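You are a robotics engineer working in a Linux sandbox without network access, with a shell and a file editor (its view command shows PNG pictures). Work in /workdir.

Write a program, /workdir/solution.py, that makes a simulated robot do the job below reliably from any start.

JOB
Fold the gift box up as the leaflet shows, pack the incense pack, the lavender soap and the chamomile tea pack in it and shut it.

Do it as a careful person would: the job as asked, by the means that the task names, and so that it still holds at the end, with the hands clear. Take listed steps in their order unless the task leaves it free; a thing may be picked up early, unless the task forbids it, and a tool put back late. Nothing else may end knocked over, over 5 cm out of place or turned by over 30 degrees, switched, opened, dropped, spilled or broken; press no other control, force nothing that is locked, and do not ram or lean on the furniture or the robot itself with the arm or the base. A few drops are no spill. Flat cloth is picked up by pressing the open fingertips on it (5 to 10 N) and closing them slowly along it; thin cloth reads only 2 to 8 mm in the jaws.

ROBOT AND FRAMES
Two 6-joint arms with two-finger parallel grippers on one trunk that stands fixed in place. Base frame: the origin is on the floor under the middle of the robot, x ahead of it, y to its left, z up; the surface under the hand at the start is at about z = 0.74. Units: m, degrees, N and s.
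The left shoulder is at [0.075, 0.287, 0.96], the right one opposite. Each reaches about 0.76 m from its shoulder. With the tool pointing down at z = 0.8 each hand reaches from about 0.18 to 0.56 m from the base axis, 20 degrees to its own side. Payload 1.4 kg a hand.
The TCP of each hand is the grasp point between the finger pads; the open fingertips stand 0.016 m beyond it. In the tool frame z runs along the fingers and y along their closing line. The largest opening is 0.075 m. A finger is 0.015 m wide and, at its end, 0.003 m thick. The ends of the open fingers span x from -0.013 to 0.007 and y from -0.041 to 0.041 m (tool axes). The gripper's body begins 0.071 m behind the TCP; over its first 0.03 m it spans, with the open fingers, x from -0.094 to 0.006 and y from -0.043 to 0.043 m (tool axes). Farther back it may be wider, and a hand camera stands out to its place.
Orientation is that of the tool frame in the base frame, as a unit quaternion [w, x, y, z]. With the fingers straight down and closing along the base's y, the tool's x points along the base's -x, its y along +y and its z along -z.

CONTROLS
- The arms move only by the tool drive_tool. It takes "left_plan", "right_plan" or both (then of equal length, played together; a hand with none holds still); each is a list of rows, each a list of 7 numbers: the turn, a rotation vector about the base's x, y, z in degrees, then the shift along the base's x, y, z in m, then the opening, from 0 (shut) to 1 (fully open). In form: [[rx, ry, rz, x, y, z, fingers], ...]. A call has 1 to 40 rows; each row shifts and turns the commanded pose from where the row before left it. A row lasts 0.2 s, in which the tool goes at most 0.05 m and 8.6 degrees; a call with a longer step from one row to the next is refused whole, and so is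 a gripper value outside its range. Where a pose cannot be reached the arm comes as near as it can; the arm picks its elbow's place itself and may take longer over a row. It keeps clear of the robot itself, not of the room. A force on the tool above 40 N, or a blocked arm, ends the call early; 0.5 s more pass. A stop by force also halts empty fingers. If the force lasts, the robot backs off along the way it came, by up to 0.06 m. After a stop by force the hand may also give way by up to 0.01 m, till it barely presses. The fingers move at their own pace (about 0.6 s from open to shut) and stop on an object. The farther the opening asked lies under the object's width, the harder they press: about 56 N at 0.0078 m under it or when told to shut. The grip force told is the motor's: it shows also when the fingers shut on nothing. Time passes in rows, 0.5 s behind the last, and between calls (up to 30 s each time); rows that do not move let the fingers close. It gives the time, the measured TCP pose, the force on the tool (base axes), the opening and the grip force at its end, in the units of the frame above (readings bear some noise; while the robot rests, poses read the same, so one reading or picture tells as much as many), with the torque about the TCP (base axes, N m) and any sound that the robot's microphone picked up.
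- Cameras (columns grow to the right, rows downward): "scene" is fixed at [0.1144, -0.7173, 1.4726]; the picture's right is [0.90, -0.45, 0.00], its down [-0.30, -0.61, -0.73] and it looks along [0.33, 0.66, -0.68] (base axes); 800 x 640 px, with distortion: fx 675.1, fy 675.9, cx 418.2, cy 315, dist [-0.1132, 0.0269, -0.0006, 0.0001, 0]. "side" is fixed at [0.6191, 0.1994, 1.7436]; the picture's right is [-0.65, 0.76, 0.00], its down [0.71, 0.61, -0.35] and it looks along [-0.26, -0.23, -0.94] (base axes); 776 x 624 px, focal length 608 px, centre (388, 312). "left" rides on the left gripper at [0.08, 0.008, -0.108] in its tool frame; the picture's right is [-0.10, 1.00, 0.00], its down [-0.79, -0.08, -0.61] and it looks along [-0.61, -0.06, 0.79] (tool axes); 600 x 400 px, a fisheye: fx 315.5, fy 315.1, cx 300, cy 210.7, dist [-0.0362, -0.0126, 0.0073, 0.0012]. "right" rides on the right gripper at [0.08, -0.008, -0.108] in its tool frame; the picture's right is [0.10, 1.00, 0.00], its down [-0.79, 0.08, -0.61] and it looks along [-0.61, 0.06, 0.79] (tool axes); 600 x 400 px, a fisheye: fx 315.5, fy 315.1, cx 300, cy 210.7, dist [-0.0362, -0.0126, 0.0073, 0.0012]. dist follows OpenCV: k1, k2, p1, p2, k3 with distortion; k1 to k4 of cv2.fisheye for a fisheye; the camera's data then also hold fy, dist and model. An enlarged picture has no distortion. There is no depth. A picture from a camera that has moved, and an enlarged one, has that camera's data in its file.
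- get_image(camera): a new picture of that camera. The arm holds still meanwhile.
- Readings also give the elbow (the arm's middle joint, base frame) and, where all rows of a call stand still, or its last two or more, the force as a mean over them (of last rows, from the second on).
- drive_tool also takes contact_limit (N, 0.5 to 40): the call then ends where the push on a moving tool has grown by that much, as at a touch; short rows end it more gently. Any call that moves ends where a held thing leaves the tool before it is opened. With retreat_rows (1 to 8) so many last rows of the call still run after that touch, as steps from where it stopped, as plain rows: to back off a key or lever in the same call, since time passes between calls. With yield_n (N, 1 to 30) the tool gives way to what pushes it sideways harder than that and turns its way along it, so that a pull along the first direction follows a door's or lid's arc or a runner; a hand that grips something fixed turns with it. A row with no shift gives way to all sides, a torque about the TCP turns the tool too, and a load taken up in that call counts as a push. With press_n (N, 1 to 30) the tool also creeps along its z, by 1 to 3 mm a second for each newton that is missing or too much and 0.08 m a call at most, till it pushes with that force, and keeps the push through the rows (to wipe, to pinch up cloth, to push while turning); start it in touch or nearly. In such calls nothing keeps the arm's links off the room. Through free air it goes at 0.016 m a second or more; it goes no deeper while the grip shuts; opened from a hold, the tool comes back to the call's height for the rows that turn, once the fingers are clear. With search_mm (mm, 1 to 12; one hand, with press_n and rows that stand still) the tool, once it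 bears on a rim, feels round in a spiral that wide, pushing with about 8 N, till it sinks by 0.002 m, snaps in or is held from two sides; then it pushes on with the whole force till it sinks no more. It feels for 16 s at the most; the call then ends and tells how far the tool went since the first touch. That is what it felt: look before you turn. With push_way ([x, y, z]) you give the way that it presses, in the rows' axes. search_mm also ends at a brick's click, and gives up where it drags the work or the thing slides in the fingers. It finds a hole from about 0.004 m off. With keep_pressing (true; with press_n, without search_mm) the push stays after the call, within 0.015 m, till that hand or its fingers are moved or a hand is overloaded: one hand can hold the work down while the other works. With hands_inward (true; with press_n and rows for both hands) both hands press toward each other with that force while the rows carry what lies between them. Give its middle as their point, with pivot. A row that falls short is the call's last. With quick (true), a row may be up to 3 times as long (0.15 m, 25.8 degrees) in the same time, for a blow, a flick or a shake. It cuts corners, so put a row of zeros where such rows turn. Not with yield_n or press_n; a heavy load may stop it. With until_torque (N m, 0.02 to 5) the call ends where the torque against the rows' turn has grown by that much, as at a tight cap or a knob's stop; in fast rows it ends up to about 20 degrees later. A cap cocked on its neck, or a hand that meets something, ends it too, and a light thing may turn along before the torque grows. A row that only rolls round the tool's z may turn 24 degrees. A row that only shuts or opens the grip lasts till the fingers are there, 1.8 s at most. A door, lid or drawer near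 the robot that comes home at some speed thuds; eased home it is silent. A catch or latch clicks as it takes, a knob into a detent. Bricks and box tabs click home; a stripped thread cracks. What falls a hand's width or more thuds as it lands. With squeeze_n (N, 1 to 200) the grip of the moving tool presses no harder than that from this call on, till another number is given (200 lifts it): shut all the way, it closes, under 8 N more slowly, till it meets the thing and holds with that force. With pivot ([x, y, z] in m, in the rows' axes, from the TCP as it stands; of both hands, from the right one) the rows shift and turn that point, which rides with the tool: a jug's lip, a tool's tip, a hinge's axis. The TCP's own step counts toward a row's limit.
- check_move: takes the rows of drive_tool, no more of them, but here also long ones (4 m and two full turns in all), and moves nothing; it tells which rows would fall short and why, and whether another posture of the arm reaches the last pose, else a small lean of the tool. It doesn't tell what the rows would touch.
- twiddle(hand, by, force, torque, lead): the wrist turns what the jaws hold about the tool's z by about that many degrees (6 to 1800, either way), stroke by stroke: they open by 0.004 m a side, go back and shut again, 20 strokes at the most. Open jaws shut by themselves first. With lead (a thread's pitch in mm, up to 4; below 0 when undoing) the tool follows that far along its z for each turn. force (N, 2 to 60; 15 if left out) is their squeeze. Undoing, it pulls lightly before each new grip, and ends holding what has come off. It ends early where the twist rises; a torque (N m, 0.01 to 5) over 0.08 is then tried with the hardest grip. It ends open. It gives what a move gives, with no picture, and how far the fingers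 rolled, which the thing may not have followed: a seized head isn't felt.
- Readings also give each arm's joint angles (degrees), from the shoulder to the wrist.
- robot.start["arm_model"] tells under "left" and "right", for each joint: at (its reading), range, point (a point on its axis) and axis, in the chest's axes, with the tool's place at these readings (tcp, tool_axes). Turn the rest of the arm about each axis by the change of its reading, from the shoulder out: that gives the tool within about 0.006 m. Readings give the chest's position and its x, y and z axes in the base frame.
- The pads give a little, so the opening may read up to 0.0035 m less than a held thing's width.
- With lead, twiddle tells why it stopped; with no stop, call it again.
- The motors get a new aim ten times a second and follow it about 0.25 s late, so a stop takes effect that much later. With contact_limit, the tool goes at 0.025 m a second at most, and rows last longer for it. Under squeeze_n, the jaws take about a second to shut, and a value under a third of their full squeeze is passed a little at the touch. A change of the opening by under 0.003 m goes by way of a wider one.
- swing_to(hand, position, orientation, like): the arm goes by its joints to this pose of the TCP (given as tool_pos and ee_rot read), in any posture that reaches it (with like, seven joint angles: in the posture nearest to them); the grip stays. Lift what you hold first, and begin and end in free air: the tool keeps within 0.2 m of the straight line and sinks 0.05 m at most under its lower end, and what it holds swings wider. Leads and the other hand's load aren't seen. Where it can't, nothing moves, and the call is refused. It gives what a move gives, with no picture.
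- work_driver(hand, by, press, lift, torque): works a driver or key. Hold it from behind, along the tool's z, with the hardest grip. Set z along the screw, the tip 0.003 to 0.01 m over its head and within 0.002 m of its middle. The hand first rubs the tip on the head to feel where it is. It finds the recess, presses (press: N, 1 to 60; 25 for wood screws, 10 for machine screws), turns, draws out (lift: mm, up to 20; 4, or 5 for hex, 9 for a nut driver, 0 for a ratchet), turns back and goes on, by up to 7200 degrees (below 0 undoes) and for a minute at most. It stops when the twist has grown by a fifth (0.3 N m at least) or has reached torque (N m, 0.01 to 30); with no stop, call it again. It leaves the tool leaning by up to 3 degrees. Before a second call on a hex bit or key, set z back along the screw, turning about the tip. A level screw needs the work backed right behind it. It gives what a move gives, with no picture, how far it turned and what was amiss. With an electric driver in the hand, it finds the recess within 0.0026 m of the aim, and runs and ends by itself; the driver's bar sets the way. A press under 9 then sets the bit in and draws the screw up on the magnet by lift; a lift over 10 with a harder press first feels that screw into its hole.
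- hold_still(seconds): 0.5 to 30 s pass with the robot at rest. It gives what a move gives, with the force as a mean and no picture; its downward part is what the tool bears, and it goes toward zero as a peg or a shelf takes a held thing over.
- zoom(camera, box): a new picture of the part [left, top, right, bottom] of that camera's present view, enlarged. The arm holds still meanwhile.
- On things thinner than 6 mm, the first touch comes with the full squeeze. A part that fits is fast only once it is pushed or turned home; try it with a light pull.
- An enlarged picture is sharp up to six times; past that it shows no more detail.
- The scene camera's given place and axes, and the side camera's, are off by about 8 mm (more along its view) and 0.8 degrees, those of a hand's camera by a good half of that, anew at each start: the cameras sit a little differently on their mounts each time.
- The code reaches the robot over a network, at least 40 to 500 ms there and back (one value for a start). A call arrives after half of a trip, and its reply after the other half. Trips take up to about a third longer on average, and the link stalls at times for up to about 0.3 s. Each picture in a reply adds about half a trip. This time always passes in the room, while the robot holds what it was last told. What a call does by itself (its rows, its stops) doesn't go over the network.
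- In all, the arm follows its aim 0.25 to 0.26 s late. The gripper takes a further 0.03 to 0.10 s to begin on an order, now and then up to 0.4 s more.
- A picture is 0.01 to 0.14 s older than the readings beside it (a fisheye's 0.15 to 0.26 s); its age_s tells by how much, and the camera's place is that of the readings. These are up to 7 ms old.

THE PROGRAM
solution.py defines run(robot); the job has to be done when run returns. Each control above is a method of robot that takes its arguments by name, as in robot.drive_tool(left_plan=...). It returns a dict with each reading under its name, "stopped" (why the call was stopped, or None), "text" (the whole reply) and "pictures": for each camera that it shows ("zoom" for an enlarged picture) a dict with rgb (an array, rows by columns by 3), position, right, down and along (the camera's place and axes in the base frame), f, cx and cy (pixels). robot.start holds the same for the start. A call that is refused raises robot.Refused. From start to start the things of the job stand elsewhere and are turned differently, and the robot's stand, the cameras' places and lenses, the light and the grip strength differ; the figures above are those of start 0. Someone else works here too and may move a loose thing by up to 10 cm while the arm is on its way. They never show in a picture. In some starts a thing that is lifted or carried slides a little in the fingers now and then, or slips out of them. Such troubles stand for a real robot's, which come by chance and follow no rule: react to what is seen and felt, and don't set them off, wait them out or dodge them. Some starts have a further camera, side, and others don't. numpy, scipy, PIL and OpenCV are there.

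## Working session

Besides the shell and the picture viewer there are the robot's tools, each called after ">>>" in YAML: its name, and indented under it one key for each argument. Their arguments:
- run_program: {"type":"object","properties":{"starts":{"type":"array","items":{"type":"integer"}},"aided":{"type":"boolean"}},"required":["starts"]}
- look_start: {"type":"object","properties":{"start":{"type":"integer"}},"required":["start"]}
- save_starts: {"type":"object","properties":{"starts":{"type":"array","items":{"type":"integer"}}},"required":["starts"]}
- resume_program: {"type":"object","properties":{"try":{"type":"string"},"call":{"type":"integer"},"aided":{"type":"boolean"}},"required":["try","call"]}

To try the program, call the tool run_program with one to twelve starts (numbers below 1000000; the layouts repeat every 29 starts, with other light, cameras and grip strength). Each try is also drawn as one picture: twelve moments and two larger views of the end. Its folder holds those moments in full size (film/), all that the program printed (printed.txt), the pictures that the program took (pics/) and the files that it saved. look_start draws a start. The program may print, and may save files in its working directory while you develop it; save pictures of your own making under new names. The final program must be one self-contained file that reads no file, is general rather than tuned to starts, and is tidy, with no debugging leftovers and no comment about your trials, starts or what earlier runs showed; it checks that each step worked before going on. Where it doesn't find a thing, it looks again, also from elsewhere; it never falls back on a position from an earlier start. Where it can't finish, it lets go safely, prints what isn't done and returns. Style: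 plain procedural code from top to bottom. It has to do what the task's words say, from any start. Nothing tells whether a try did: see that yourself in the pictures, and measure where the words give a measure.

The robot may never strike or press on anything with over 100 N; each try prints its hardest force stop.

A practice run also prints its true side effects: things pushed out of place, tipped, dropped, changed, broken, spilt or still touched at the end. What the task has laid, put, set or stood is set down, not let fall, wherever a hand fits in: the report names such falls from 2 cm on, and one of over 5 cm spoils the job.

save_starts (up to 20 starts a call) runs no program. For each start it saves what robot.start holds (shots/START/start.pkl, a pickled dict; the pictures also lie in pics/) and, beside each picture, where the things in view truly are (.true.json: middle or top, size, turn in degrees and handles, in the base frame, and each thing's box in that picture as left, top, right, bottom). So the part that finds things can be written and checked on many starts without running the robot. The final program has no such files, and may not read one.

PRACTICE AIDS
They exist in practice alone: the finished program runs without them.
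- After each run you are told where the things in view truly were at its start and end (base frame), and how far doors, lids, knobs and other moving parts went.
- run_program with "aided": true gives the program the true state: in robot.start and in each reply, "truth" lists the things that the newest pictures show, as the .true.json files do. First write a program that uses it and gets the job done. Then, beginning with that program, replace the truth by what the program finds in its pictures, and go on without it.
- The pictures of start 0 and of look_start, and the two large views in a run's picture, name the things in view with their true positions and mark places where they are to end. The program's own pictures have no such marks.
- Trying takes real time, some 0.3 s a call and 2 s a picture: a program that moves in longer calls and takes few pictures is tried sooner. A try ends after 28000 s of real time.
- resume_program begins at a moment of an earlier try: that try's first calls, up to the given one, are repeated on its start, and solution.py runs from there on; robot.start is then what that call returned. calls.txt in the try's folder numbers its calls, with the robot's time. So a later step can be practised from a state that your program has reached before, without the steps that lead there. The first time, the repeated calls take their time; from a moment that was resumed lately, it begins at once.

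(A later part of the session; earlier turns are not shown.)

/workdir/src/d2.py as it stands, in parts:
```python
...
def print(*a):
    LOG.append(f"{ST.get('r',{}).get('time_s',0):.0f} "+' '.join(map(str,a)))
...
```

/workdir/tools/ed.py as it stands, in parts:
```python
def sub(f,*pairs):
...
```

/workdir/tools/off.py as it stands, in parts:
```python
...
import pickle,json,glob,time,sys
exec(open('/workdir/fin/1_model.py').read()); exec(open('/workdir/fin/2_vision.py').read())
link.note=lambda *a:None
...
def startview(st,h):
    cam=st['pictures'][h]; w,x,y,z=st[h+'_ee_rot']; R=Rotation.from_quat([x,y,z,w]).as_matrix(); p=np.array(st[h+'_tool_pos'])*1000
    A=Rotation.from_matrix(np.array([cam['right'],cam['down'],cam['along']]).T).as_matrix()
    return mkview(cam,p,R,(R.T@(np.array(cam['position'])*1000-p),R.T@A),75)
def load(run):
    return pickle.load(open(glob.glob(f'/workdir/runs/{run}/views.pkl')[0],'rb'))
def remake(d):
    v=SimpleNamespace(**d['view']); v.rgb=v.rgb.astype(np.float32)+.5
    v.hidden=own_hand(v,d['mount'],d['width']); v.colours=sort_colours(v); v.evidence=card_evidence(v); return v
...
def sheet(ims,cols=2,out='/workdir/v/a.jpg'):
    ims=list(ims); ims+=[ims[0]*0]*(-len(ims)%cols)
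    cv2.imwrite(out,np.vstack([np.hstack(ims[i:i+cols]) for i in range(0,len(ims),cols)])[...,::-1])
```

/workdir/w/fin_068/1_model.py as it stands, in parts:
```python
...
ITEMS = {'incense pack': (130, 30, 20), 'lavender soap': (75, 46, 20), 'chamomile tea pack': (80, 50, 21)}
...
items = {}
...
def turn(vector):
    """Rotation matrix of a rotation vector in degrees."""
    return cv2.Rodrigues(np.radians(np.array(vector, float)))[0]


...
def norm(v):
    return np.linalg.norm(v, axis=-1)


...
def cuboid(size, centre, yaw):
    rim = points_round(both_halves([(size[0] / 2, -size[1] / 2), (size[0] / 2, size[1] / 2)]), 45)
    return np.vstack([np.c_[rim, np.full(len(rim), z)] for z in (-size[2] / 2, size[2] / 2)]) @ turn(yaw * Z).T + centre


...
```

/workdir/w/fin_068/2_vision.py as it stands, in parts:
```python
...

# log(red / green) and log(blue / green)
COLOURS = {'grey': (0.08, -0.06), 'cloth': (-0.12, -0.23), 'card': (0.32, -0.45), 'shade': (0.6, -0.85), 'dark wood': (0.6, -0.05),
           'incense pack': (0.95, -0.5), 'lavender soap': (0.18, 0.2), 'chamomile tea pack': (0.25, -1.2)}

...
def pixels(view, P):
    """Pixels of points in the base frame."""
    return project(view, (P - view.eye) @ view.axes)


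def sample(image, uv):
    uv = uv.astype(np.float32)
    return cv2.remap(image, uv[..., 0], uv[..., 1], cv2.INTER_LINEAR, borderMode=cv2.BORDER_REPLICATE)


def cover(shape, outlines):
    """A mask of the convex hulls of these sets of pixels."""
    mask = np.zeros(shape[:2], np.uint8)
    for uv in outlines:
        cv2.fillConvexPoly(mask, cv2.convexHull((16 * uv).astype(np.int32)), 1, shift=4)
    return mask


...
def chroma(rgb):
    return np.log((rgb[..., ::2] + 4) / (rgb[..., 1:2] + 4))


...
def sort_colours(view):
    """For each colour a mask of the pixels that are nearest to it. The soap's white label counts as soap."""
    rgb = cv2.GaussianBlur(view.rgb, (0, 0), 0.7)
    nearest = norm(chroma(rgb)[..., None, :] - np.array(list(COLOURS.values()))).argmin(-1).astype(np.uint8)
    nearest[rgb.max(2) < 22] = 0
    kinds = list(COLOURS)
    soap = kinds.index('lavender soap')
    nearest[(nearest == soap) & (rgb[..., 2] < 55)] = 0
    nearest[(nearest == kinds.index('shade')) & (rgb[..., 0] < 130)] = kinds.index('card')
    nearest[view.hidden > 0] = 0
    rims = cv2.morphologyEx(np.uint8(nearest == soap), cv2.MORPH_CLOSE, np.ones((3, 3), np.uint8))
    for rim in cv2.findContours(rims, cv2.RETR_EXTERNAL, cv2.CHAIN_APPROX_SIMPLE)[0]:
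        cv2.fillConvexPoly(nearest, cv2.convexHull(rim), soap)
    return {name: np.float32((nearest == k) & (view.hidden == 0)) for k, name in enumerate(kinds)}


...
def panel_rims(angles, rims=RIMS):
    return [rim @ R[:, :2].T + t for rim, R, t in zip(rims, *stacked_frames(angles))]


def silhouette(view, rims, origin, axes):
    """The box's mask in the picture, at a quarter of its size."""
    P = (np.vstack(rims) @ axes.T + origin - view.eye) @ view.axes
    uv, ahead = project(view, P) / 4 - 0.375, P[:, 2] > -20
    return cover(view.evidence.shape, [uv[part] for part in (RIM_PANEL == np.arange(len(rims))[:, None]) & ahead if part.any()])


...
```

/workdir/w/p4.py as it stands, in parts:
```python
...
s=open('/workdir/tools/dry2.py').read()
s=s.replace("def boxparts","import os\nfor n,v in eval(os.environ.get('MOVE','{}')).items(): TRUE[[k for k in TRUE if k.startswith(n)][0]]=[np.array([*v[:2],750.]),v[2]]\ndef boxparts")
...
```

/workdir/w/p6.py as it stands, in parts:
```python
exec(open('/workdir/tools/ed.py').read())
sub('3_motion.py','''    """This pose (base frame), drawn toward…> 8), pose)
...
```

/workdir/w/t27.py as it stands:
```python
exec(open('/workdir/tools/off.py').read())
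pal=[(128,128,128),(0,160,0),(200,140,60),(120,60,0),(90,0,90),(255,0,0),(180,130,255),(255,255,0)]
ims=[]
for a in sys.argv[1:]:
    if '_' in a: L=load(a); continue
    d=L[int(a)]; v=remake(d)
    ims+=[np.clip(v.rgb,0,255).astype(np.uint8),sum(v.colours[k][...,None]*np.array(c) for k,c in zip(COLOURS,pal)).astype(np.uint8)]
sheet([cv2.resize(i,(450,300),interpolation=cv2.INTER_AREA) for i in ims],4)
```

```bash
cd /workdir && grep -v '>>' runs/069_start30/log.txt | head -50; python3 w/t27.py 069_start29 0 1 069_start30 10 11 12 13; ls runs | tail -40; ls shots | wc -l
```

```text
0 == find the blank 0
17 find_box [7808, 7808, 7655, 7630] est 316,-179,25 true 319,-168,20
30 look#4 l n160 b0.01 d -22,-15,-4 t -1,-1,6 est 316,-179,25 true 319,-168,20
35 contrast 22.1 [4.5 1.2]
35 contrast 42.9 [-0.8  1.8]
39 look#6 l n187 b0.00 d -1,3,3 t 0,0,0 est 315,-162,19 true 319,-168,20
44 look#7 l n156 b0.01 d 5,-1,2 t 0,0,0 est 316,-165,18 true 319,-168,20
44 bias left [-1.1 -1.3  1.9] [np.float64(-0.7), np.float64(1.1)] 0.6
47 look#8 l n140 b0.08 d 0,0,0 t 0,0,0 est 312,-165,19 true 319,-168,20
57 look#9 r n155 b0.00 d 3,-1,-4 t 4,2,-3 est 322,-164,21 true 319,-168,20
63 contrast 28.8 [6.  0.2]
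63 contrast 18.4 [1.2 0.2]
67 look#11 r n152 b0.00 d -5,0,2 t 0,0,0 est 316,-166,24 true 319,-168,20
72 look#12 r n159 b0.00 d 13,2,1 t 1,-2,0 est 321,-164,24 true 319,-168,20
72 bias right [ 2.5  3.1 -4.4] [np.float64(-2.3), np.float64(-1.7)] -6.9
75 look#13 r n157 b0.00 d 0,0,0 t 0,0,0 est 310,-171,24 true 319,-168,20
96 item#17 survey incense q0.64 at 572,-392,750,-7 inbox 162,-293,10 err -3,1,0,-2
96 item#17 survey lavende q0.87 at 317,239,750,-42 inbox 129,387,10 err -5,-3,0,0
96 item#17 survey chamomi None None
96 == clear the incense pack out of the way 0
96 == clear the lavender soap out of the way 0
104 item#18 near lavende q0.82 at 322,243,748,138 inbox 135,390,8 err 0,1,-2,0
108 item#19 near lavende q0.91 at 322,244,748,-42 inbox 135,390,8 err 0,2,-2,0
112 lowered l w75.1 tip 135,392,4 e 2,1,0 F 0,-1,0 | 
116 jaws l w45.8 tip 134,392,3 e 1,1,-1 F -1,0,0 | 
126 lowered l w45.8 tip 195,502,4 e 0,1,1 F -1,0,4 | 
128 jaws l w56.1 tip 195,502,4 e 0,1,1 F 0,0,0 | 
132 item#20 near lavende q0.87 at 344,370,747,194 inbox 197,502,7 err -1,-1,-3,0
136 == clear the chamomile tea pack out of the way 0
136 !! it is not to be seen
136 == clear the chamomile tea pack out of the way 1
157 find_box [6618, 6617] est 308,-170,21 true 319,-168,20
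157 item#24 survey incense q0.78 at 570,-396,750,-6 inbox 165,-304,10 err -5,-3,0,-1
157 item#24 survey lavende q0.83 at 338,365,750,14 inbox 219,490,10 err -7,-6,0,0
157 item#24 survey chamomi None None
168 look#25 r n167 b0.00 d -12,2,0 t 1,-1,2 est 308,-170,21 true 319,-168,20
173 !! it is not to be seen
173 == clear the chamomile tea pack out of the way 2
195 find_box [8561, 8554] est 314,-166,21 true 319,-168,20
195 item#29 survey incense q0.53 at 575,-390,750,-7 inbox 164,-302,10 err 0,3,0,-2
195 item#29 survey lavende q0.82 at 339,368,750,14 inbox 212,490,10 err -6,-3,0,0
195 item#29 survey chamomi None None
204 look#30 r n167 b0.00 d -6,3,0 t 1,-1,2 est 314,-166,21 true 319,-168,20
209 !! it is not to be seen
209 == clear the chamomile tea pack out of the way 3
230 find_box [5662, 5661] est 305,-170,21 true 319,-168,20
230 item#34 survey incense q0.85 at 568,-399,750,174 inbox 162,-309,10 err -7,-6,0,-1
230 item#34 survey lavende q0.86 at 340,364,750,194 inbox 228,485,10 err -5,-7,0,0
230 item#34 survey chamomi None None
239 look#35 r n167 b0.00 d -14,2,0 t 1,-1,3 est 305,-170,21 true 319,-168,20
061_start10
061_start13
061_start4
061_start6
062_start19
062_start2
062_start4
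062_start6
063_start1
063_start10
063_start12
063_start14
063_start2
063_start3
063_start6
063_start9
064_start2
065_start2
066_start2
067_start2
068_start14
068_start15
068_start16
068_start17
068_start18
068_start19
068_start2
068_start6
069_start29
069_start30
069_start32
069_start33
069_start34
069_start36
069_start37
069_start38
069_start39
069_start40
069_start41
069_start42
65
```

View /workdir/v/a.jpg

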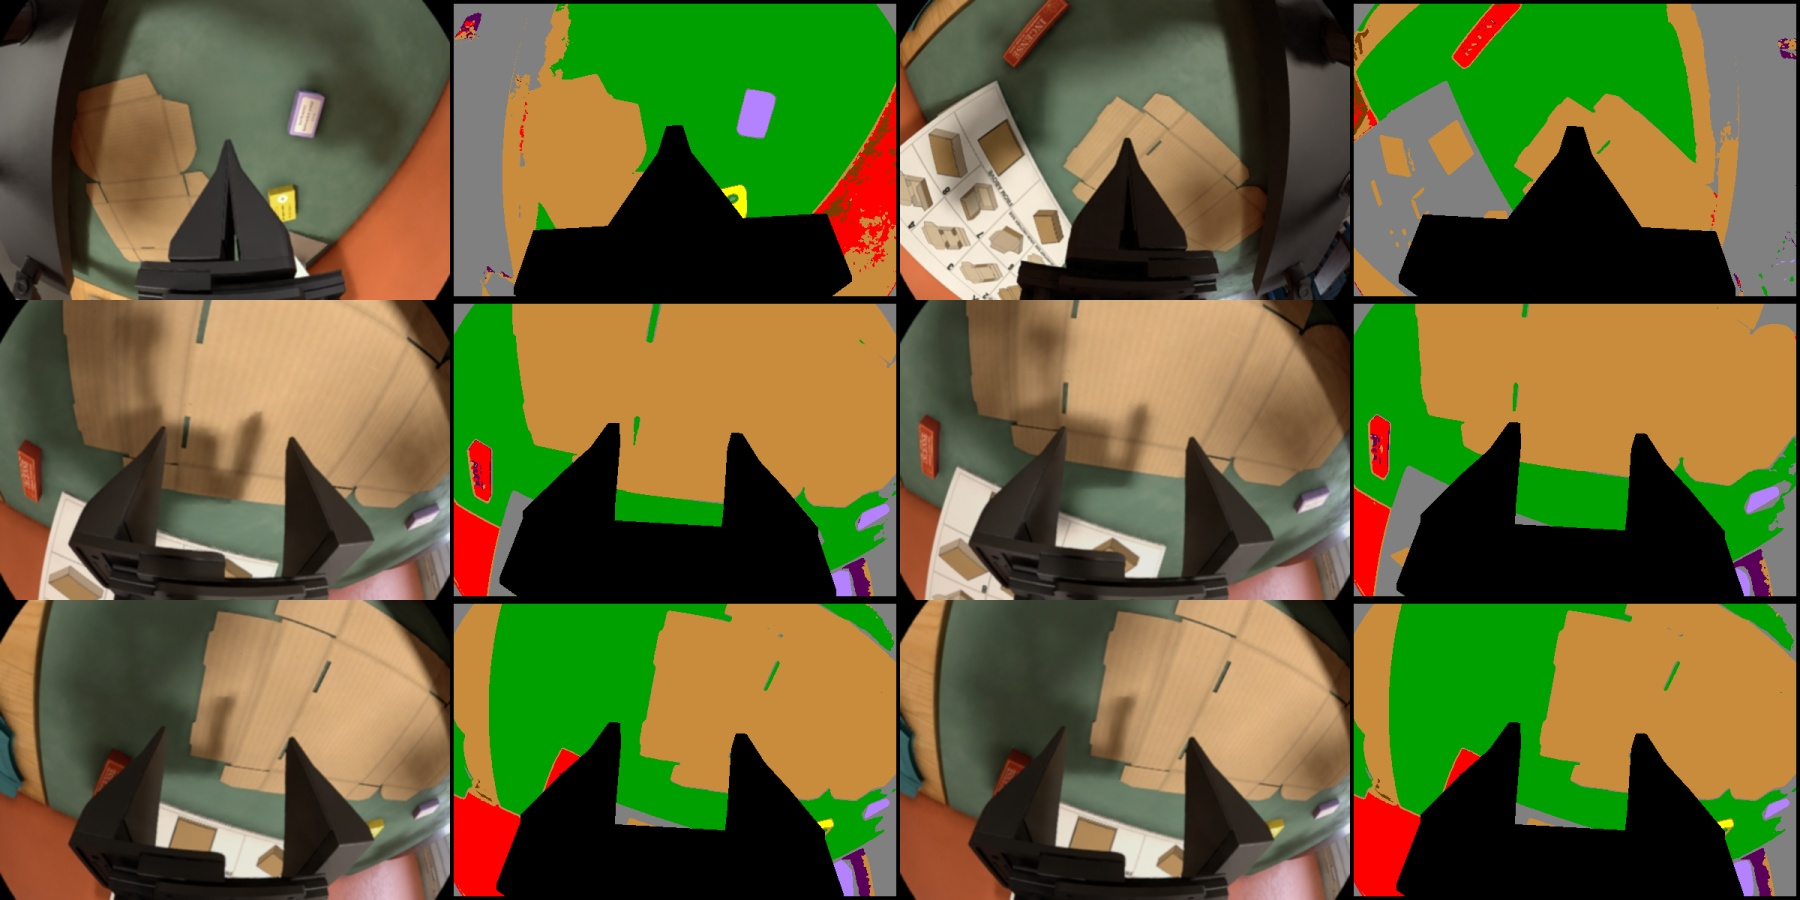

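```bash
cd /workdir && python3 w/t27.py 069_start30 14 16 21 23 && cat > w/t29.py <<'E'
exec(open('/workdir/tools/off.py').read())
L=load('069_start30'); d=L[16]; v=remake(d)
import json
print(glob.glob('/workdir/shots/30/pics/*'))
t=json.load(open(glob.glob('/workdir/shots/30/pics/*scene.true.json')[0]))
print(t if len(str(t))<2500 else str(t)[:2500])
E
python3 w/t29.py
```

```text
['/workdir/shots/30/pics/000_scene.png', '/workdir/shots/30/pics/000_left.json', '/workdir/shots/30/pics/000_left.png', '/workdir/shots/30/pics/000_side.true.json', '/workdir/shots/30/pics/000_scene.json', '/workdir/shots/30/pics/000_scene.true.json', '/workdir/shots/30/pics/000_right.true.json', '/workdir/shots/30/pics/000_right.png', '/workdir/shots/30/pics/000_left.true.json', '/workdir/shots/30/pics/000_side.json', '/workdir/shots/30/pics/000_right.json', '/workdir/shots/30/pics/000_side.png']
{'time_s': 0.0, 'things': [{'name': 'gift box', 'centre': [0.319, -0.168, 0.741], 'size': [0.183, 0.163, 0.003], 'yaw': 20.0, 'tilt': 0, 'foot_top_z': [0.74, 0.743], 'box': [358, 237, 515, 357]}, {'name': 'incense pack', 'centre': [0.575, -0.393, 0.75], 'size': [0.13, 0.03, 0.02], 'yaw': 175.0, 'tilt': 0, 'foot_top_z': [0.74, 0.76], 'box': [201, 228, 279, 262]}, {'name': 'gift box inside', 'top': [0.318, -0.167, 0.743], 'size': [0.156, 0.126], 'yaw': 20.0}, {'name': 'lavender soap', 'centre': [0.322, 0.242, 0.75], 'size': [0.075, 0.046, 0.02], 'yaw': -42.0, 'tilt': 0, 'foot_top_z': [0.74, 0.76], 'box': [549, 487, 616, 542]}, {'name': 'chamomile tea pack', 'centre': [0.468, 0.146, 0.75], 'size': [0.08, 0.05, 0.021], 'yaw': 41.0, 'tilt': 0, 'foot_top_z': [0.74, 0.761], 'box': [411, 461, 472, 536]}, {'name': 'gift box lid', 'centre': [0.247, 0.025, 0.741], 'moves': 'turns', 'axis': [0.94, 0.35, 0.0],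 'pivot': [0.274, -0.047, 0.741], 'now': 0.0, 'shut_open': [90.0, 0.0], 'box': [461, 305, 620, 439]}, {'name': 'gift box front wall', 'centre': [0.356, -0.267, 0.741], 'moves': 'turns', 'axis': [-0.94, -0.35, 0.0], 'pivot': [0.347, -0.245, 0.741], 'now': -0.0, 'shut_open': [90.0, 0.0], 'box': [337, 223, 439, 297]}, {'name': 'gift box wall top', 'centre': [0.365, -0.293, 0.741], 'moves': 'turns', 'axis': [-0.94, -0.35, 0.0], 'pivot': [0.364, -0.29, 0.741], 'now': -0.0, 'shut_open': [90.0, 0.0], 'box': [336, 222, 416, 280]}, {'name': 'gift box inner wall', 'centre': [0.375, -0.318, 0.741], 'handles': [[0.38, -0.333, 0.741]], 'moves': 'turns', 'axis': [-0.94, -0.35, 0.0], 'pivot': [0.366, -0.296, 0.741], 'now': 0.0, 'shut_open': [90.0, 0.0], 'box': [319, 210, 414, 277]}, {'name': 'gift box right lid wing', 'centre': [0.345, 0.065, 0.741], 'handles': [[0.354, 0.08, 0.741]], 'moves': 'turns', 'axis': [0.35, -0.94, 0.0], 'pivot': [0.329, 0.056, 0.741], 'now': 0.0, 'shut_open': [90.0, 0.0], 'box': [460, 375, 542, 448]}, {'name': 'gift box back wall', 'centre': [0.282, -0.069, 0.741], 'moves': 'turns', 'axis': [0.94, 0.35, 0.0], 'pivot': [0.291, -0.092, 0.741], 'now': -0.0, 'shut_open': [90.0, 0.0], 'box': [434, 288, 539, 375]}, {'name': 'gift box lid flap', 'centre': [0.214, 0.115, 0.741], 'handles': [[0.21, 0.127, 0.741]], 'moves': 'turns', 'axis': [0.94, 0.35, 0.0], 'pivot': [0.221, 0.097, 0.741], 'now': 0.0, 'shut_open': [90.0, 0.0], 'box': [549, 363, 636, 449]}, {'name': 'gift box left front ear', 'centre': [0.248, -0.309, 0.741], 'handles': [[0.265, -0.327, 0.741]],
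```

View /workdir/v/a.jpg

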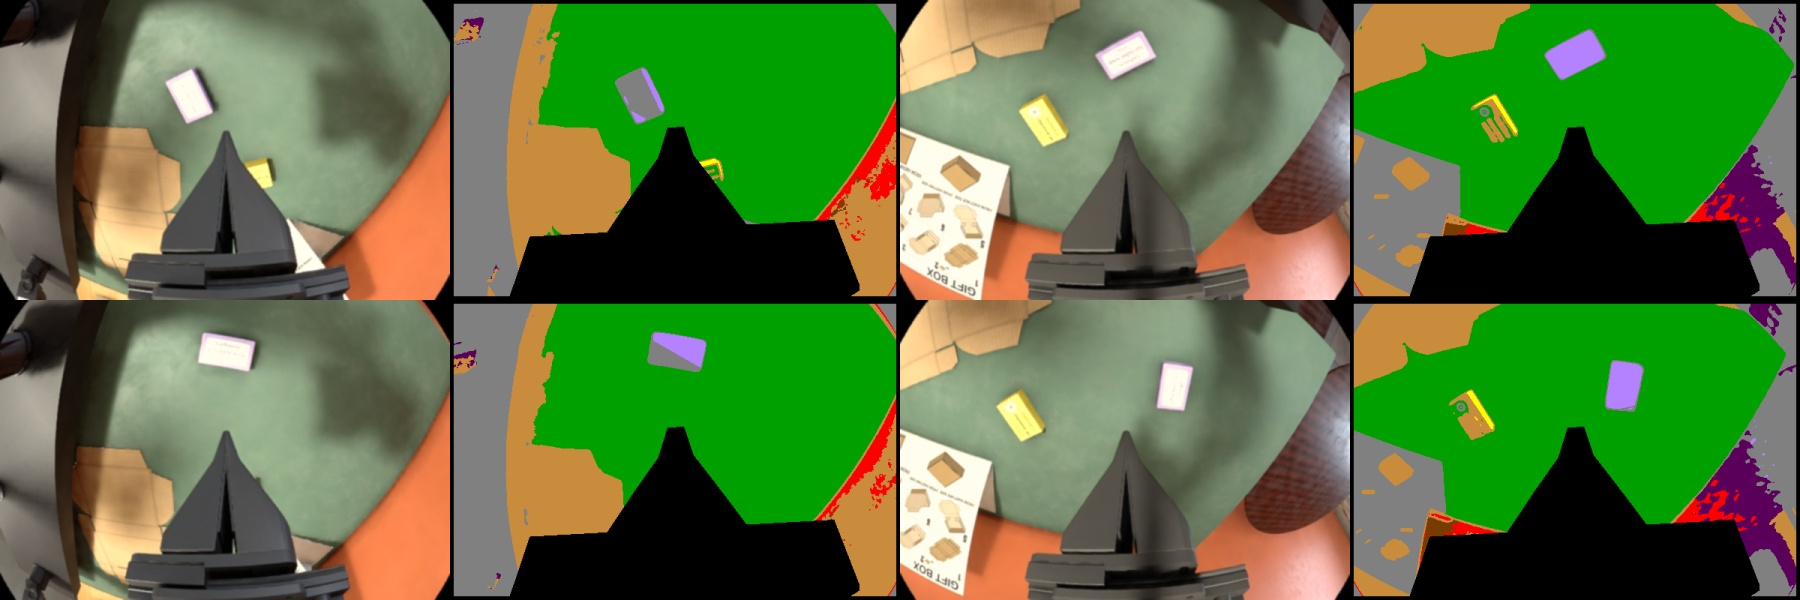

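```bash
cd /workdir && cat > w/t30.py <<'E'
exec(open('/workdir/tools/off.py').read())
import os,re
def truth(n):
    T={}
    for f in glob.glob(f'/workdir/shots/{n}/pics/*.true.json'):
        for t in json.load(open(f))['things']: T[t['name']]=t
    return T
rows=[]  # tag,name,rgb samples
def collect(tag,v,T,m=1):
    for n in list(ITEMS)+['gift box']:
        if n not in T: continue
        t=T[n]; c=np.array(t['centre'])*1000*[1,m,1]; yaw=t['yaw']*m; s=np.array(t['size'])*1000
        P=np.array([(x,y,s[2]/2) for x in np.linspace(-.33,.33,15)*s[0] for y in np.linspace(-.25,.25,9)*s[1]])@turn(yaw*Z).T+c
        if ((P-v.eye)@v.axes[:,2]).min()<30: continue
        uv=pixels(v,P)[None]
        ok=sample(v.hidden,uv)[0]==0
        ok&=norm(uv[0]-v.centre)<290
        if ok.mean()>.7: rows.append((tag,n,sample(v.rgb,uv)[0][ok]))
    m=v.colours['cloth']>0
    if m.sum()>1000: rows.append((tag,'cloth',v.rgb[m][::max(1,m.sum()//150)]))
for r in sorted(glob.glob('/workdir/runs/06[389]_start*')):
    n=int(r.split('start')[1]); L=load(os.path.basename(r)); T=truth(n)
    log=open(r+'/log.txt').read(); m=re.search(r'item#(\d+) survey',log)
    if not m: continue
    k=int(m[1])
    for j in range(k-3,k+1): collect(f'r{n}.{j}',remake(L[j]),T,L[j]['mirror'])
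pickle.dump(rows,open('/workdir/w/cols.pkl','wb'))
import matplotlib; matplotlib.use('Agg'); import matplotlib.pyplot as plt
fig,ax=plt.subplots(1,3,figsize=(18,6))
col={'incense pack':'r','lavender soap':'m','chamomile tea pack':'y','gift box':'brown','cloth':'g'}
for tag,n,p in rows:
    c=chroma(p); ax[0].plot(c[:,0],c[:,1],'.',ms=1,c=col[n]); ax[1].plot(p[:,1],c[:,0],'.',ms=1,c=col[n]); ax[2].plot(p[:,1],c[:,1],'.',ms=1,c=col[n])
for k,c in COLOURS.items(): ax[0].plot(*c,'k+',ms=12)
for a in ax: a.grid()
plt.tight_layout(); plt.savefig('/workdir/v/a.jpg',dpi=90)
E
python3 w/t30.py
```

```text
Traceback (most recent call last):
  File "/workdir/w/t30.py", line 28, in <module>
    import matplotlib; matplotlib.use('Agg'); import matplotlib.pyplot as plt
    ^^^^^^^^^^^^^^^^^
ModuleNotFoundError: No module named 'matplotlib'
```

View /workdir/v/a.jpg

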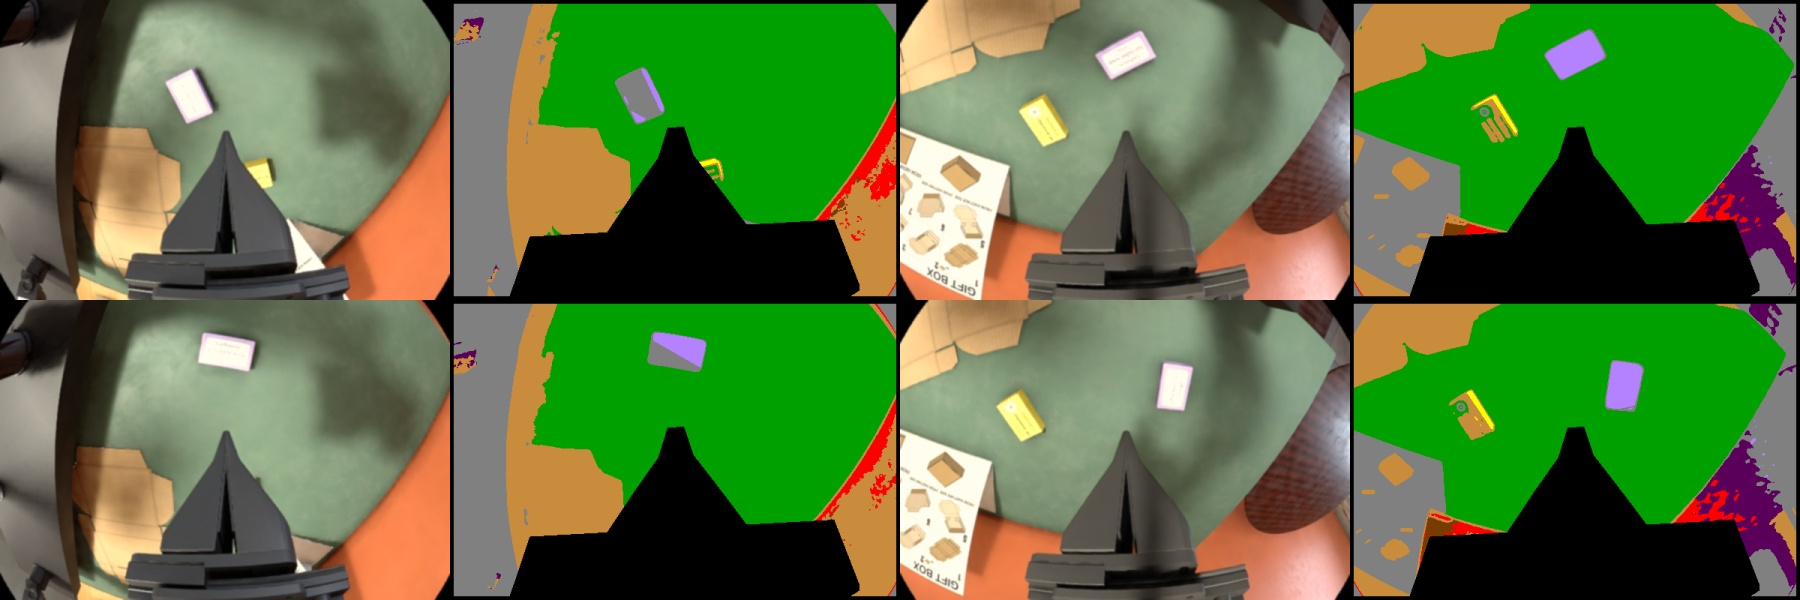

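```bash
cd /workdir && cat > tools/plot.py <<'E'
import numpy as np,cv2
def panel(series,xr,yr,xs,ys,size=(600,560),marks=()):
    im=np.full((size[1],size[0],3),255,np.uint8)
    f=lambda x,y:(np.int32((np.asarray(x)-xr[0])/(xr[1]-xr[0])*size[0]),np.int32((yr[1]-np.asarray(y))/(yr[1]-yr[0])*size[1]))
    for x in np.arange(np.ceil(xr[0]/xs)*xs,xr[1],xs):
        u=int(f(x,0)[0]); cv2.line(im,(u,0),(u,size[1]),(220,220,220)); cv2.putText(im,f'{x:.3g}' if abs(x)>1e-6 else '0',(u+2,size[1]-4),0,.4,(0,0,0))
    for y in np.arange(np.ceil(yr[0]/ys)*ys,yr[1],ys):
        v=int(f(0,y)[1]); cv2.line(im,(0,v),(size[0],v),(220,220,220)); cv2.putText(im,f'{y:.3g}' if abs(y)>1e-6 else '0',(2,v-2),0,.4,(0,0,0))
    for x,y,c in series:
        u,v=f(x,y); ok=(u>=0)&(u<size[0]-1)&(v>=0)&(v<size[1]-1); im[v[ok],u[ok]]=c; im[v[ok]+1,u[ok]]=c
    for x,y in marks: cv2.drawMarker(im,tuple(map(int,f(x,y))),(0,0,0),cv2.MARKER_CROSS,14,2)
    cv2.rectangle(im,(0,0),(size[0]-1,size[1]-1),(0,0,0)); return im
E
cat > w/t31.py <<'E'
exec(open('/workdir/tools/off.py').read()); exec(open('/workdir/tools/plot.py').read())
rows=pickle.load(open('/workdir/w/cols.pkl','rb'))
col={'incense pack':(255,0,0),'lavender soap':(200,0,255),'chamomile tea pack':(200,180,0),'gift box':(110,60,20),'cloth':(0,160,0)}
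S=[(chroma(p),p,col[n]) for _,n,p in rows]
sheet([panel([(c[:,0],c[:,1],k) for c,p,k in S],(-.4,1.3),(-1.7,.5),.2,.2,marks=COLOURS.values()),panel([(p[:,1],c[:,0],k) for c,p,k in S],(0,260),(-.4,1.3),50,.2),panel([(p[:,1],c[:,1],k) for c,p,k in S],(0,260),(-1.7,.5),50,.2)],3)
E
python3 w/t31.py
```

```text
(no output)
```

View /workdir/v/a.jpg

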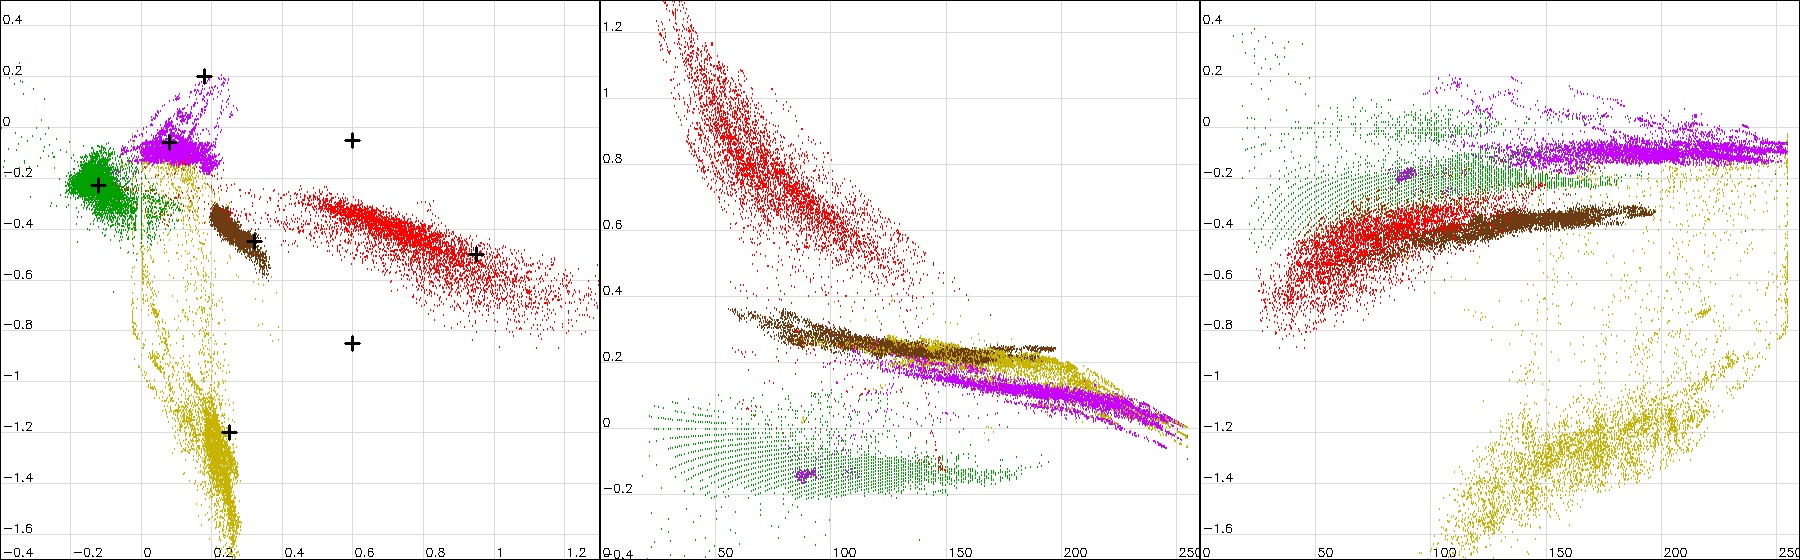

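```bash
cd /workdir && cat > w/t32.py <<'E'
exec(open('/workdir/tools/off.py').read())
import os
out=[]
for n in sorted(map(int,os.listdir('shots'))):
    st=pickle.load(open(f'shots/{n}/start.pkl','rb'))
    for h in ('left','right'):
        v=startview(st,h); raw=cv2.GaussianBlur(st['pictures'][h]['rgb'].astype(np.float32),(0,0),.7)
        m=v.colours['cloth']>0; c=v.colours['card']>0
        out.append((n,h[0],raw.mean(),np.percentile(raw[...,1][m],75),np.percentile(raw[...,1][c],75),*np.median(chroma(raw)[m],0),*np.median(chroma(raw)[c],0)))
A=np.array([o[2:] for o in out]); np.set_printoptions(precision=2)
print('mean clothG cardG clothchroma cardchroma'); print(np.percentile(A,[0,2,10,50,90,98,100],axis=0))
for k in (0,1,2):
    i=np.argsort(A[:,k]); print(k,[(out[j][0],out[j][1],round(float(A[j,k]))) for j in [*i[:5],*i[-8:]]])
for k in (3,4):
    i=np.argsort(A[:,k]); print(k,[(out[j][0],out[j][1],round(float(A[j,k]),2)) for j in [*i[:5],*i[-5:]]])
print([o[:5] for o in out if o[0] in (29,30)])
E
python3 w/t32.py; cat shots/30/pics/000_left.json
```

```text
mean clothG cardG clothchroma cardchroma
[[ 51.28  65.19  85.83  -0.24  -0.34   0.18  -0.56]
 [ 64.37  80.39  99.14  -0.17  -0.31   0.21  -0.51]
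 [ 74.4   86.05 108.61  -0.15  -0.29   0.23  -0.47]
 [ 87.61 104.17 137.78  -0.1   -0.24   0.28  -0.4 ]
 [102.21 123.1  169.94  -0.06  -0.19   0.32  -0.35]
 [115.14 133.48 194.54  -0.04  -0.16   0.35  -0.33]
 [122.28 143.26 200.12   0.    -0.16   0.38  -0.32]]
0 [(5, 'l', 51), (9, 'r', 56), (65, 'l', 61), (12, 'l', 67), (45, 'l', 68), (121, 'l', 111), (2, 'l', 112), (30, 'l', 113), (2, 'r', 114), (19, 'r', 114), (18, 'r', 117), (33, 'l', 118), (121, 'r', 122)]
1 [(9, 'r', 65), (5, 'l', 72), (45, 'r', 80), (74, 'l', 81), (9, 'l', 81), (18, 'l', 129), (19, 'r', 130), (67, 'l', 131), (30, 'l', 132), (18, 'r', 132), (121, 'l', 135), (121, 'r', 141), (33, 'l', 143)]
2 [(9, 'r', 86), (45, 'l', 97), (48, 'l', 98), (35, 'l', 100), (9, 'l', 100), (3, 'l', 181), (30, 'r', 182), (18, 'r', 182), (121, 'l', 182), (19, 'r', 191), (33, 'l', 199), (30, 'l', 200), (121, 'r', 200)]
3 [(74, 'l', -0.24), (60, 'r', -0.18), (66, 'l', -0.18), (208, 'l', -0.17), (60, 'l', -0.17), (46, 'r', -0.04), (48, 'r', -0.04), (40, 'r', -0.04), (71, 'l', -0.02), (13, 'l', 0.0)]
4 [(1, 'r', -0.34), (43, 'r', -0.34), (15, 'r', -0.31), (16, 'r', -0.31), (40, 'r', -0.3), (76, 'l', -0.17), (66, 'l', -0.16), (208, 'l', -0.16), (6, 'l', -0.16), (18, 'l', -0.16)]
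[(29, 'l', np.float32(76.71732), np.float32(104.25528), np.float32(114.595795)), (29, 'r', np.float32(96.87407), np.float32(114.555305), np.float32(139.81326)), (30, 'l', np.float32(112.66398), np.float32(131.67354), np.float32(199.8969)), (30, 'r', np.float32(107.16342), np.float32(118.133644), np.float32(181.83813))]
{"position": [0.1907, 0.0427, 1.0597], "right": [0.0993, 0.995, 0.0011], "down": [0.7847, -0.079, 0.6149], "along": [0.612, -0.0603, -0.7886], "f": 315.5, "cx": 300.0, "cy": 210.7, "fy": 315.1, "dist": [-0.0362, -0.0126, 0.0073, 0.0012], "model": "fisheye", "age_s": 0.199}
```

```bash
cd /workdir && cat > w/t33.py <<'E'
exec(open('/workdir/tools/off.py').read()); exec(open('/workdir/tools/plot.py').read())
import os,re
names={n[:7]:n for n in ITEMS}; rng=np.random.default_rng(0)
rows=[]; cases=[]
def pick(v,m,n=250):
    p=v.rgb[(m>0)&(v.hidden==0)]; return p[rng.integers(len(p),size=n)] if len(p)>50 else None
for r in sorted(glob.glob('/workdir/runs/06[389]_start*')):
    run=os.path.basename(r); L=load(run); log=open(r+'/log.txt').read()
    for k,tag,n,q,at,err in re.findall(r'item#(\d+) (\w+) (\w+) q(\S+) at (\S+) inbox \S+ err (\S+)',log):
        at=np.array(eval(at),float); err=np.array(eval(err),float); n=names[n]
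        cases.append((run,int(k),tag,n,float(q),at,err))
        if tag=='near':
            v=remake(L[int(k)]); m=cv2.erode(cover(v.rgb.shape,[pixels(v,cuboid(ITEMS[n],at[:3],at[3]))]),np.ones((7,7),np.uint8))
            if (p:=pick(v,m)) is not None: rows.append((run,n,p))
    for d in L[::4]:
        f=d.get('fit')
        if f and f['count']>60 and d['t']<800:
            v=remake(d); B=v.axes@f['axes'].T
            s=cv2.resize(silhouette(v,panel_rims(f['angles']),v.eye-B@f['eye'],B),None,fx=4,fy=4,interpolation=0)
            if (p:=pick(v,cv2.erode(s,np.ones((13,13),np.uint8)),80)) is not None: rows.append((run,'card',p))
            if (p:=pick(v,cv2.dilate(s,np.ones((41,41),np.uint8))-cv2.dilate(s,np.ones((13,13),np.uint8)),80)) is not None: rows.append((run,'cloth',p))
pickle.dump((rows,cases),open('/workdir/w/cols2.pkl','wb'))
E
time python3 w/t33.py
cat > w/t34.py <<'E'
exec(open('/workdir/tools/off.py').read()); exec(open('/workdir/tools/plot.py').read())
rows,cases=pickle.load(open('/workdir/w/cols2.pkl','rb')); rows+=[(a,{'gift box':'card'}.get(n,n),p) for a,n,p in pickle.load(open('/workdir/w/cols.pkl','rb'))]
col={'cloth':(0,160,0),'card':(110,60,20),'incense pack':(255,0,0),'lavender soap':(200,0,255),'chamomile tea pack':(200,180,0)}
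P={n:np.vstack([p for _,m,p in rows if m==n]) for n in col}
ims=[]
for lo,hi in ((10,35),(35,70),(70,120),(120,170),(170,215),(215,256)):
    S=[(chroma(p[(p[:,1]>=lo)&(p[:,1]<hi)][:9000]),col[n]) for n,p in P.items()]
    im=panel([(c[:,0],c[:,1],k) for c,k in S],(-.4,1.3),(-1.7,.5),.2,.2,size=(560,500),marks=COLOURS.values()); cv2.putText(im,f'G {lo}-{hi}',(400,30),0,.7,(0,0,0),2); ims.append(im)
sheet(ims,3)
E
python3 w/t34.py
```

```text
real	2m24.246s
user	1m52.207s
sys	0m15.555s
```

View /workdir/v/a.jpg

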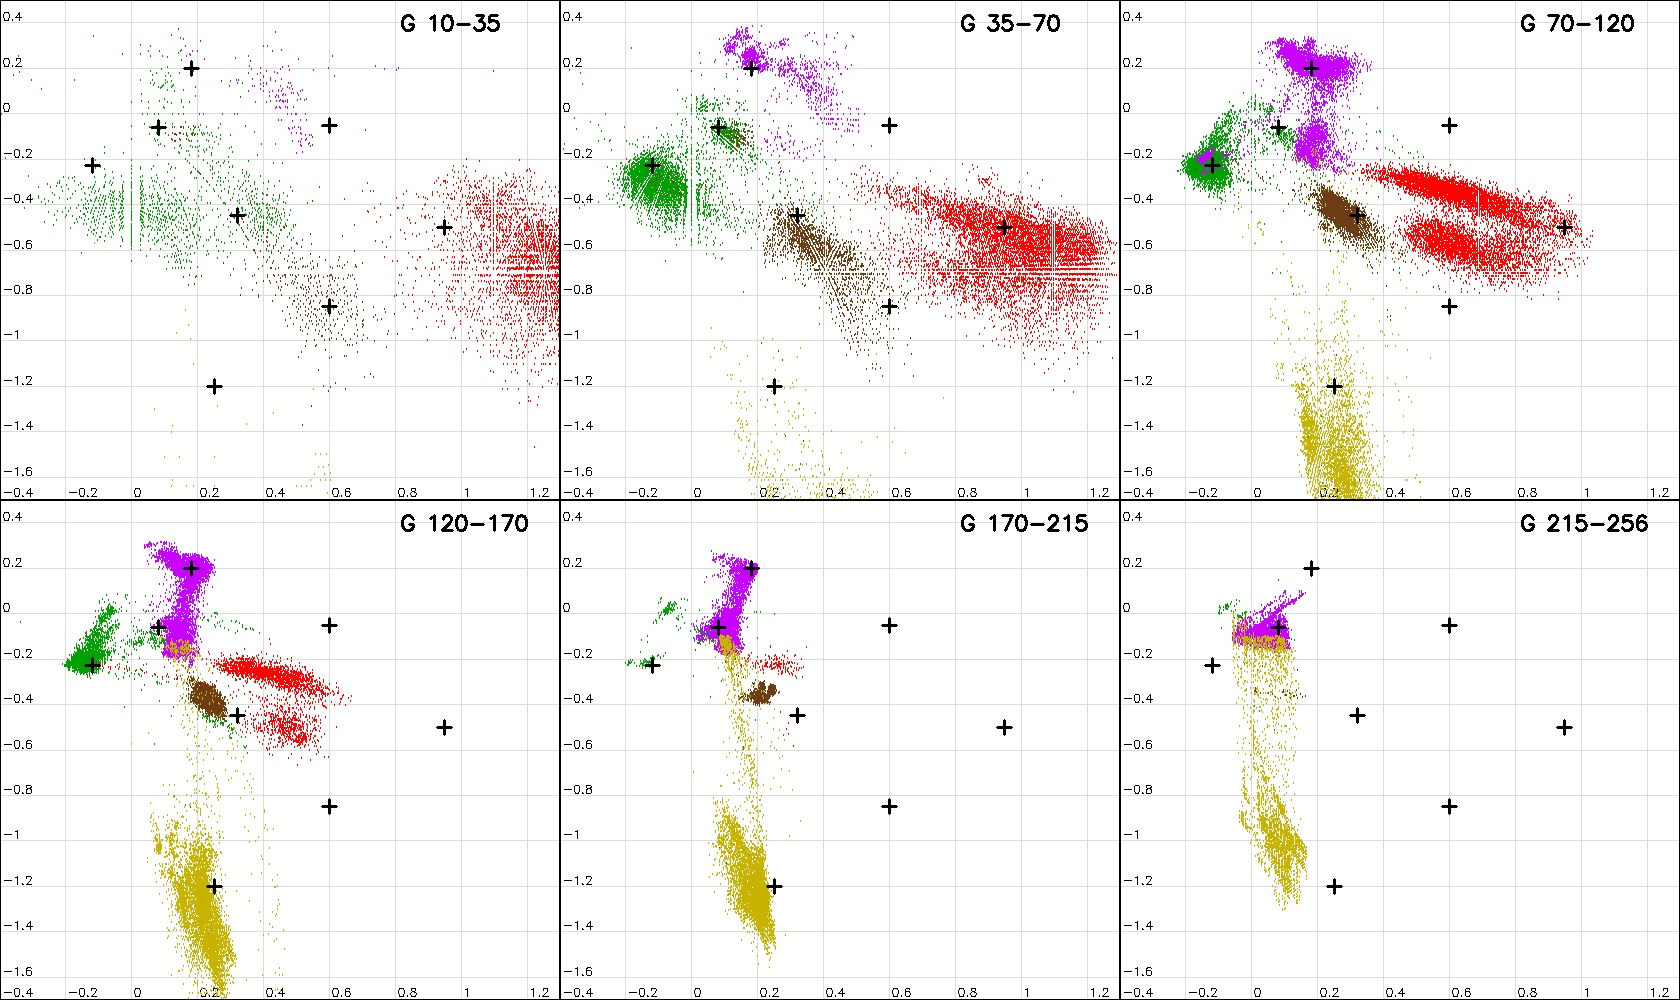

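```bash
cd /workdir && cp -r fin w/fin_069 && cat > w/e1.py <<'E'
exec(open('/workdir/tools/ed.py').read())
sub('2_vision.py',
"# log(red / green) and log(blue / green)\n…(0.25, -1.2)}\n",
'''# log(red / green) and log(blue / green), in deep shadow, in fair light and overexposed: at these levels of green
LEVELS = (30, 100, 250)
COLOURS = {'grey': ((0.22, -0.26), (0.11, -0.07), (0.02, -0.08)),
           'cloth': ((-0.05, -0.38), (-0.12, -0.23), (-0.25, -0.2)),
           'card': ((0.46, -0.76), (0.26, -0.43), (0.06, -0.29)),
           'dark wood': ((0.65, -0.05),) * 3,
           'incense pack': ((1.15, -0.62), (0.68, -0.44), (0.38, -0.3)),
           'lavender soap': ((0.26, 0.2), (0.18, 0.2), (0.06, 0.04)),
           'chamomile tea pack': ((0.35, -1.7), (0.24, -1.35), (0, -0.7))}
''',
"def chroma(rgb):…np.zeros(2)\n",
'''def off_colour(rgb, name):
    """How far each pixel lies off this colour, as it looks at the pixel's brightness."""
    usual = np.array([np.interp(np.arange(256), LEVELS, ratio) for ratio in zip(*COLOURS[name])], np.float32).T
    return np.log((rgb[..., ::2] + 4) / (rgb[..., 1:2] + 4)) - usual[rgb[..., 1].astype(np.uint8)]


def colour_cast(rgb):
    """How far the cloth in this picture lies off its usual colour, as far as a cast can explain it."""
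    off = off_colour(rgb, 'cloth')
    cloth = off[(norm(off) < 0.17) & (rgb[..., 1] > 40)]
    return np.clip(np.median(cloth, 0), -0.1, 0.1) if len(cloth) > 10000 else np.zeros(2)
''',
"    nearest = norm(chroma(rgb)[..., None, :] - np.array(list(COLOURS.values()))).argmin(-1).astype(np.uint8)\n",
"    nearest = np.argmin([norm(off_colour(rgb, name)) for name in COLOURS], 0).astype(np.uint8)\n",
"    nearest[(nearest == kinds.index('shade')) & (rgb[..., 0] < 130)] = kinds.index('card')\n","")
E
python3 w/e1.py; sed -i 's/(120,60,0),(90,0,90)/(90,0,90)/' w/t27.py; sed -i 's/    v=SimpleNamespace(\*\*d\[.view.\]); v.rgb=v.rgb.astype(np.float32)+.5/    v=SimpleNamespace(**d["view"]); v.rgb=np.minimum(v.rgb.astype(np.float32)*gain+.5,255)/; s/^def remake(d):/def remake(d,gain=1):/' tools/off.py
sed -i "s#^exec(open('/workdir/fin/1_model.py').read()); exec(open('/workdir/fin/2_vision.py').read())#import os; FIN=os.environ.get('FIN','/workdir/fin'); exec(open(FIN+'/1_model.py').read()); exec(open(FIN+'/2_vision.py').read())#" tools/off.py
python3 w/t27.py 069_start29 0 1 069_start30 14 16 21 23 069_start33 14 15
```

```text
(no output)
```

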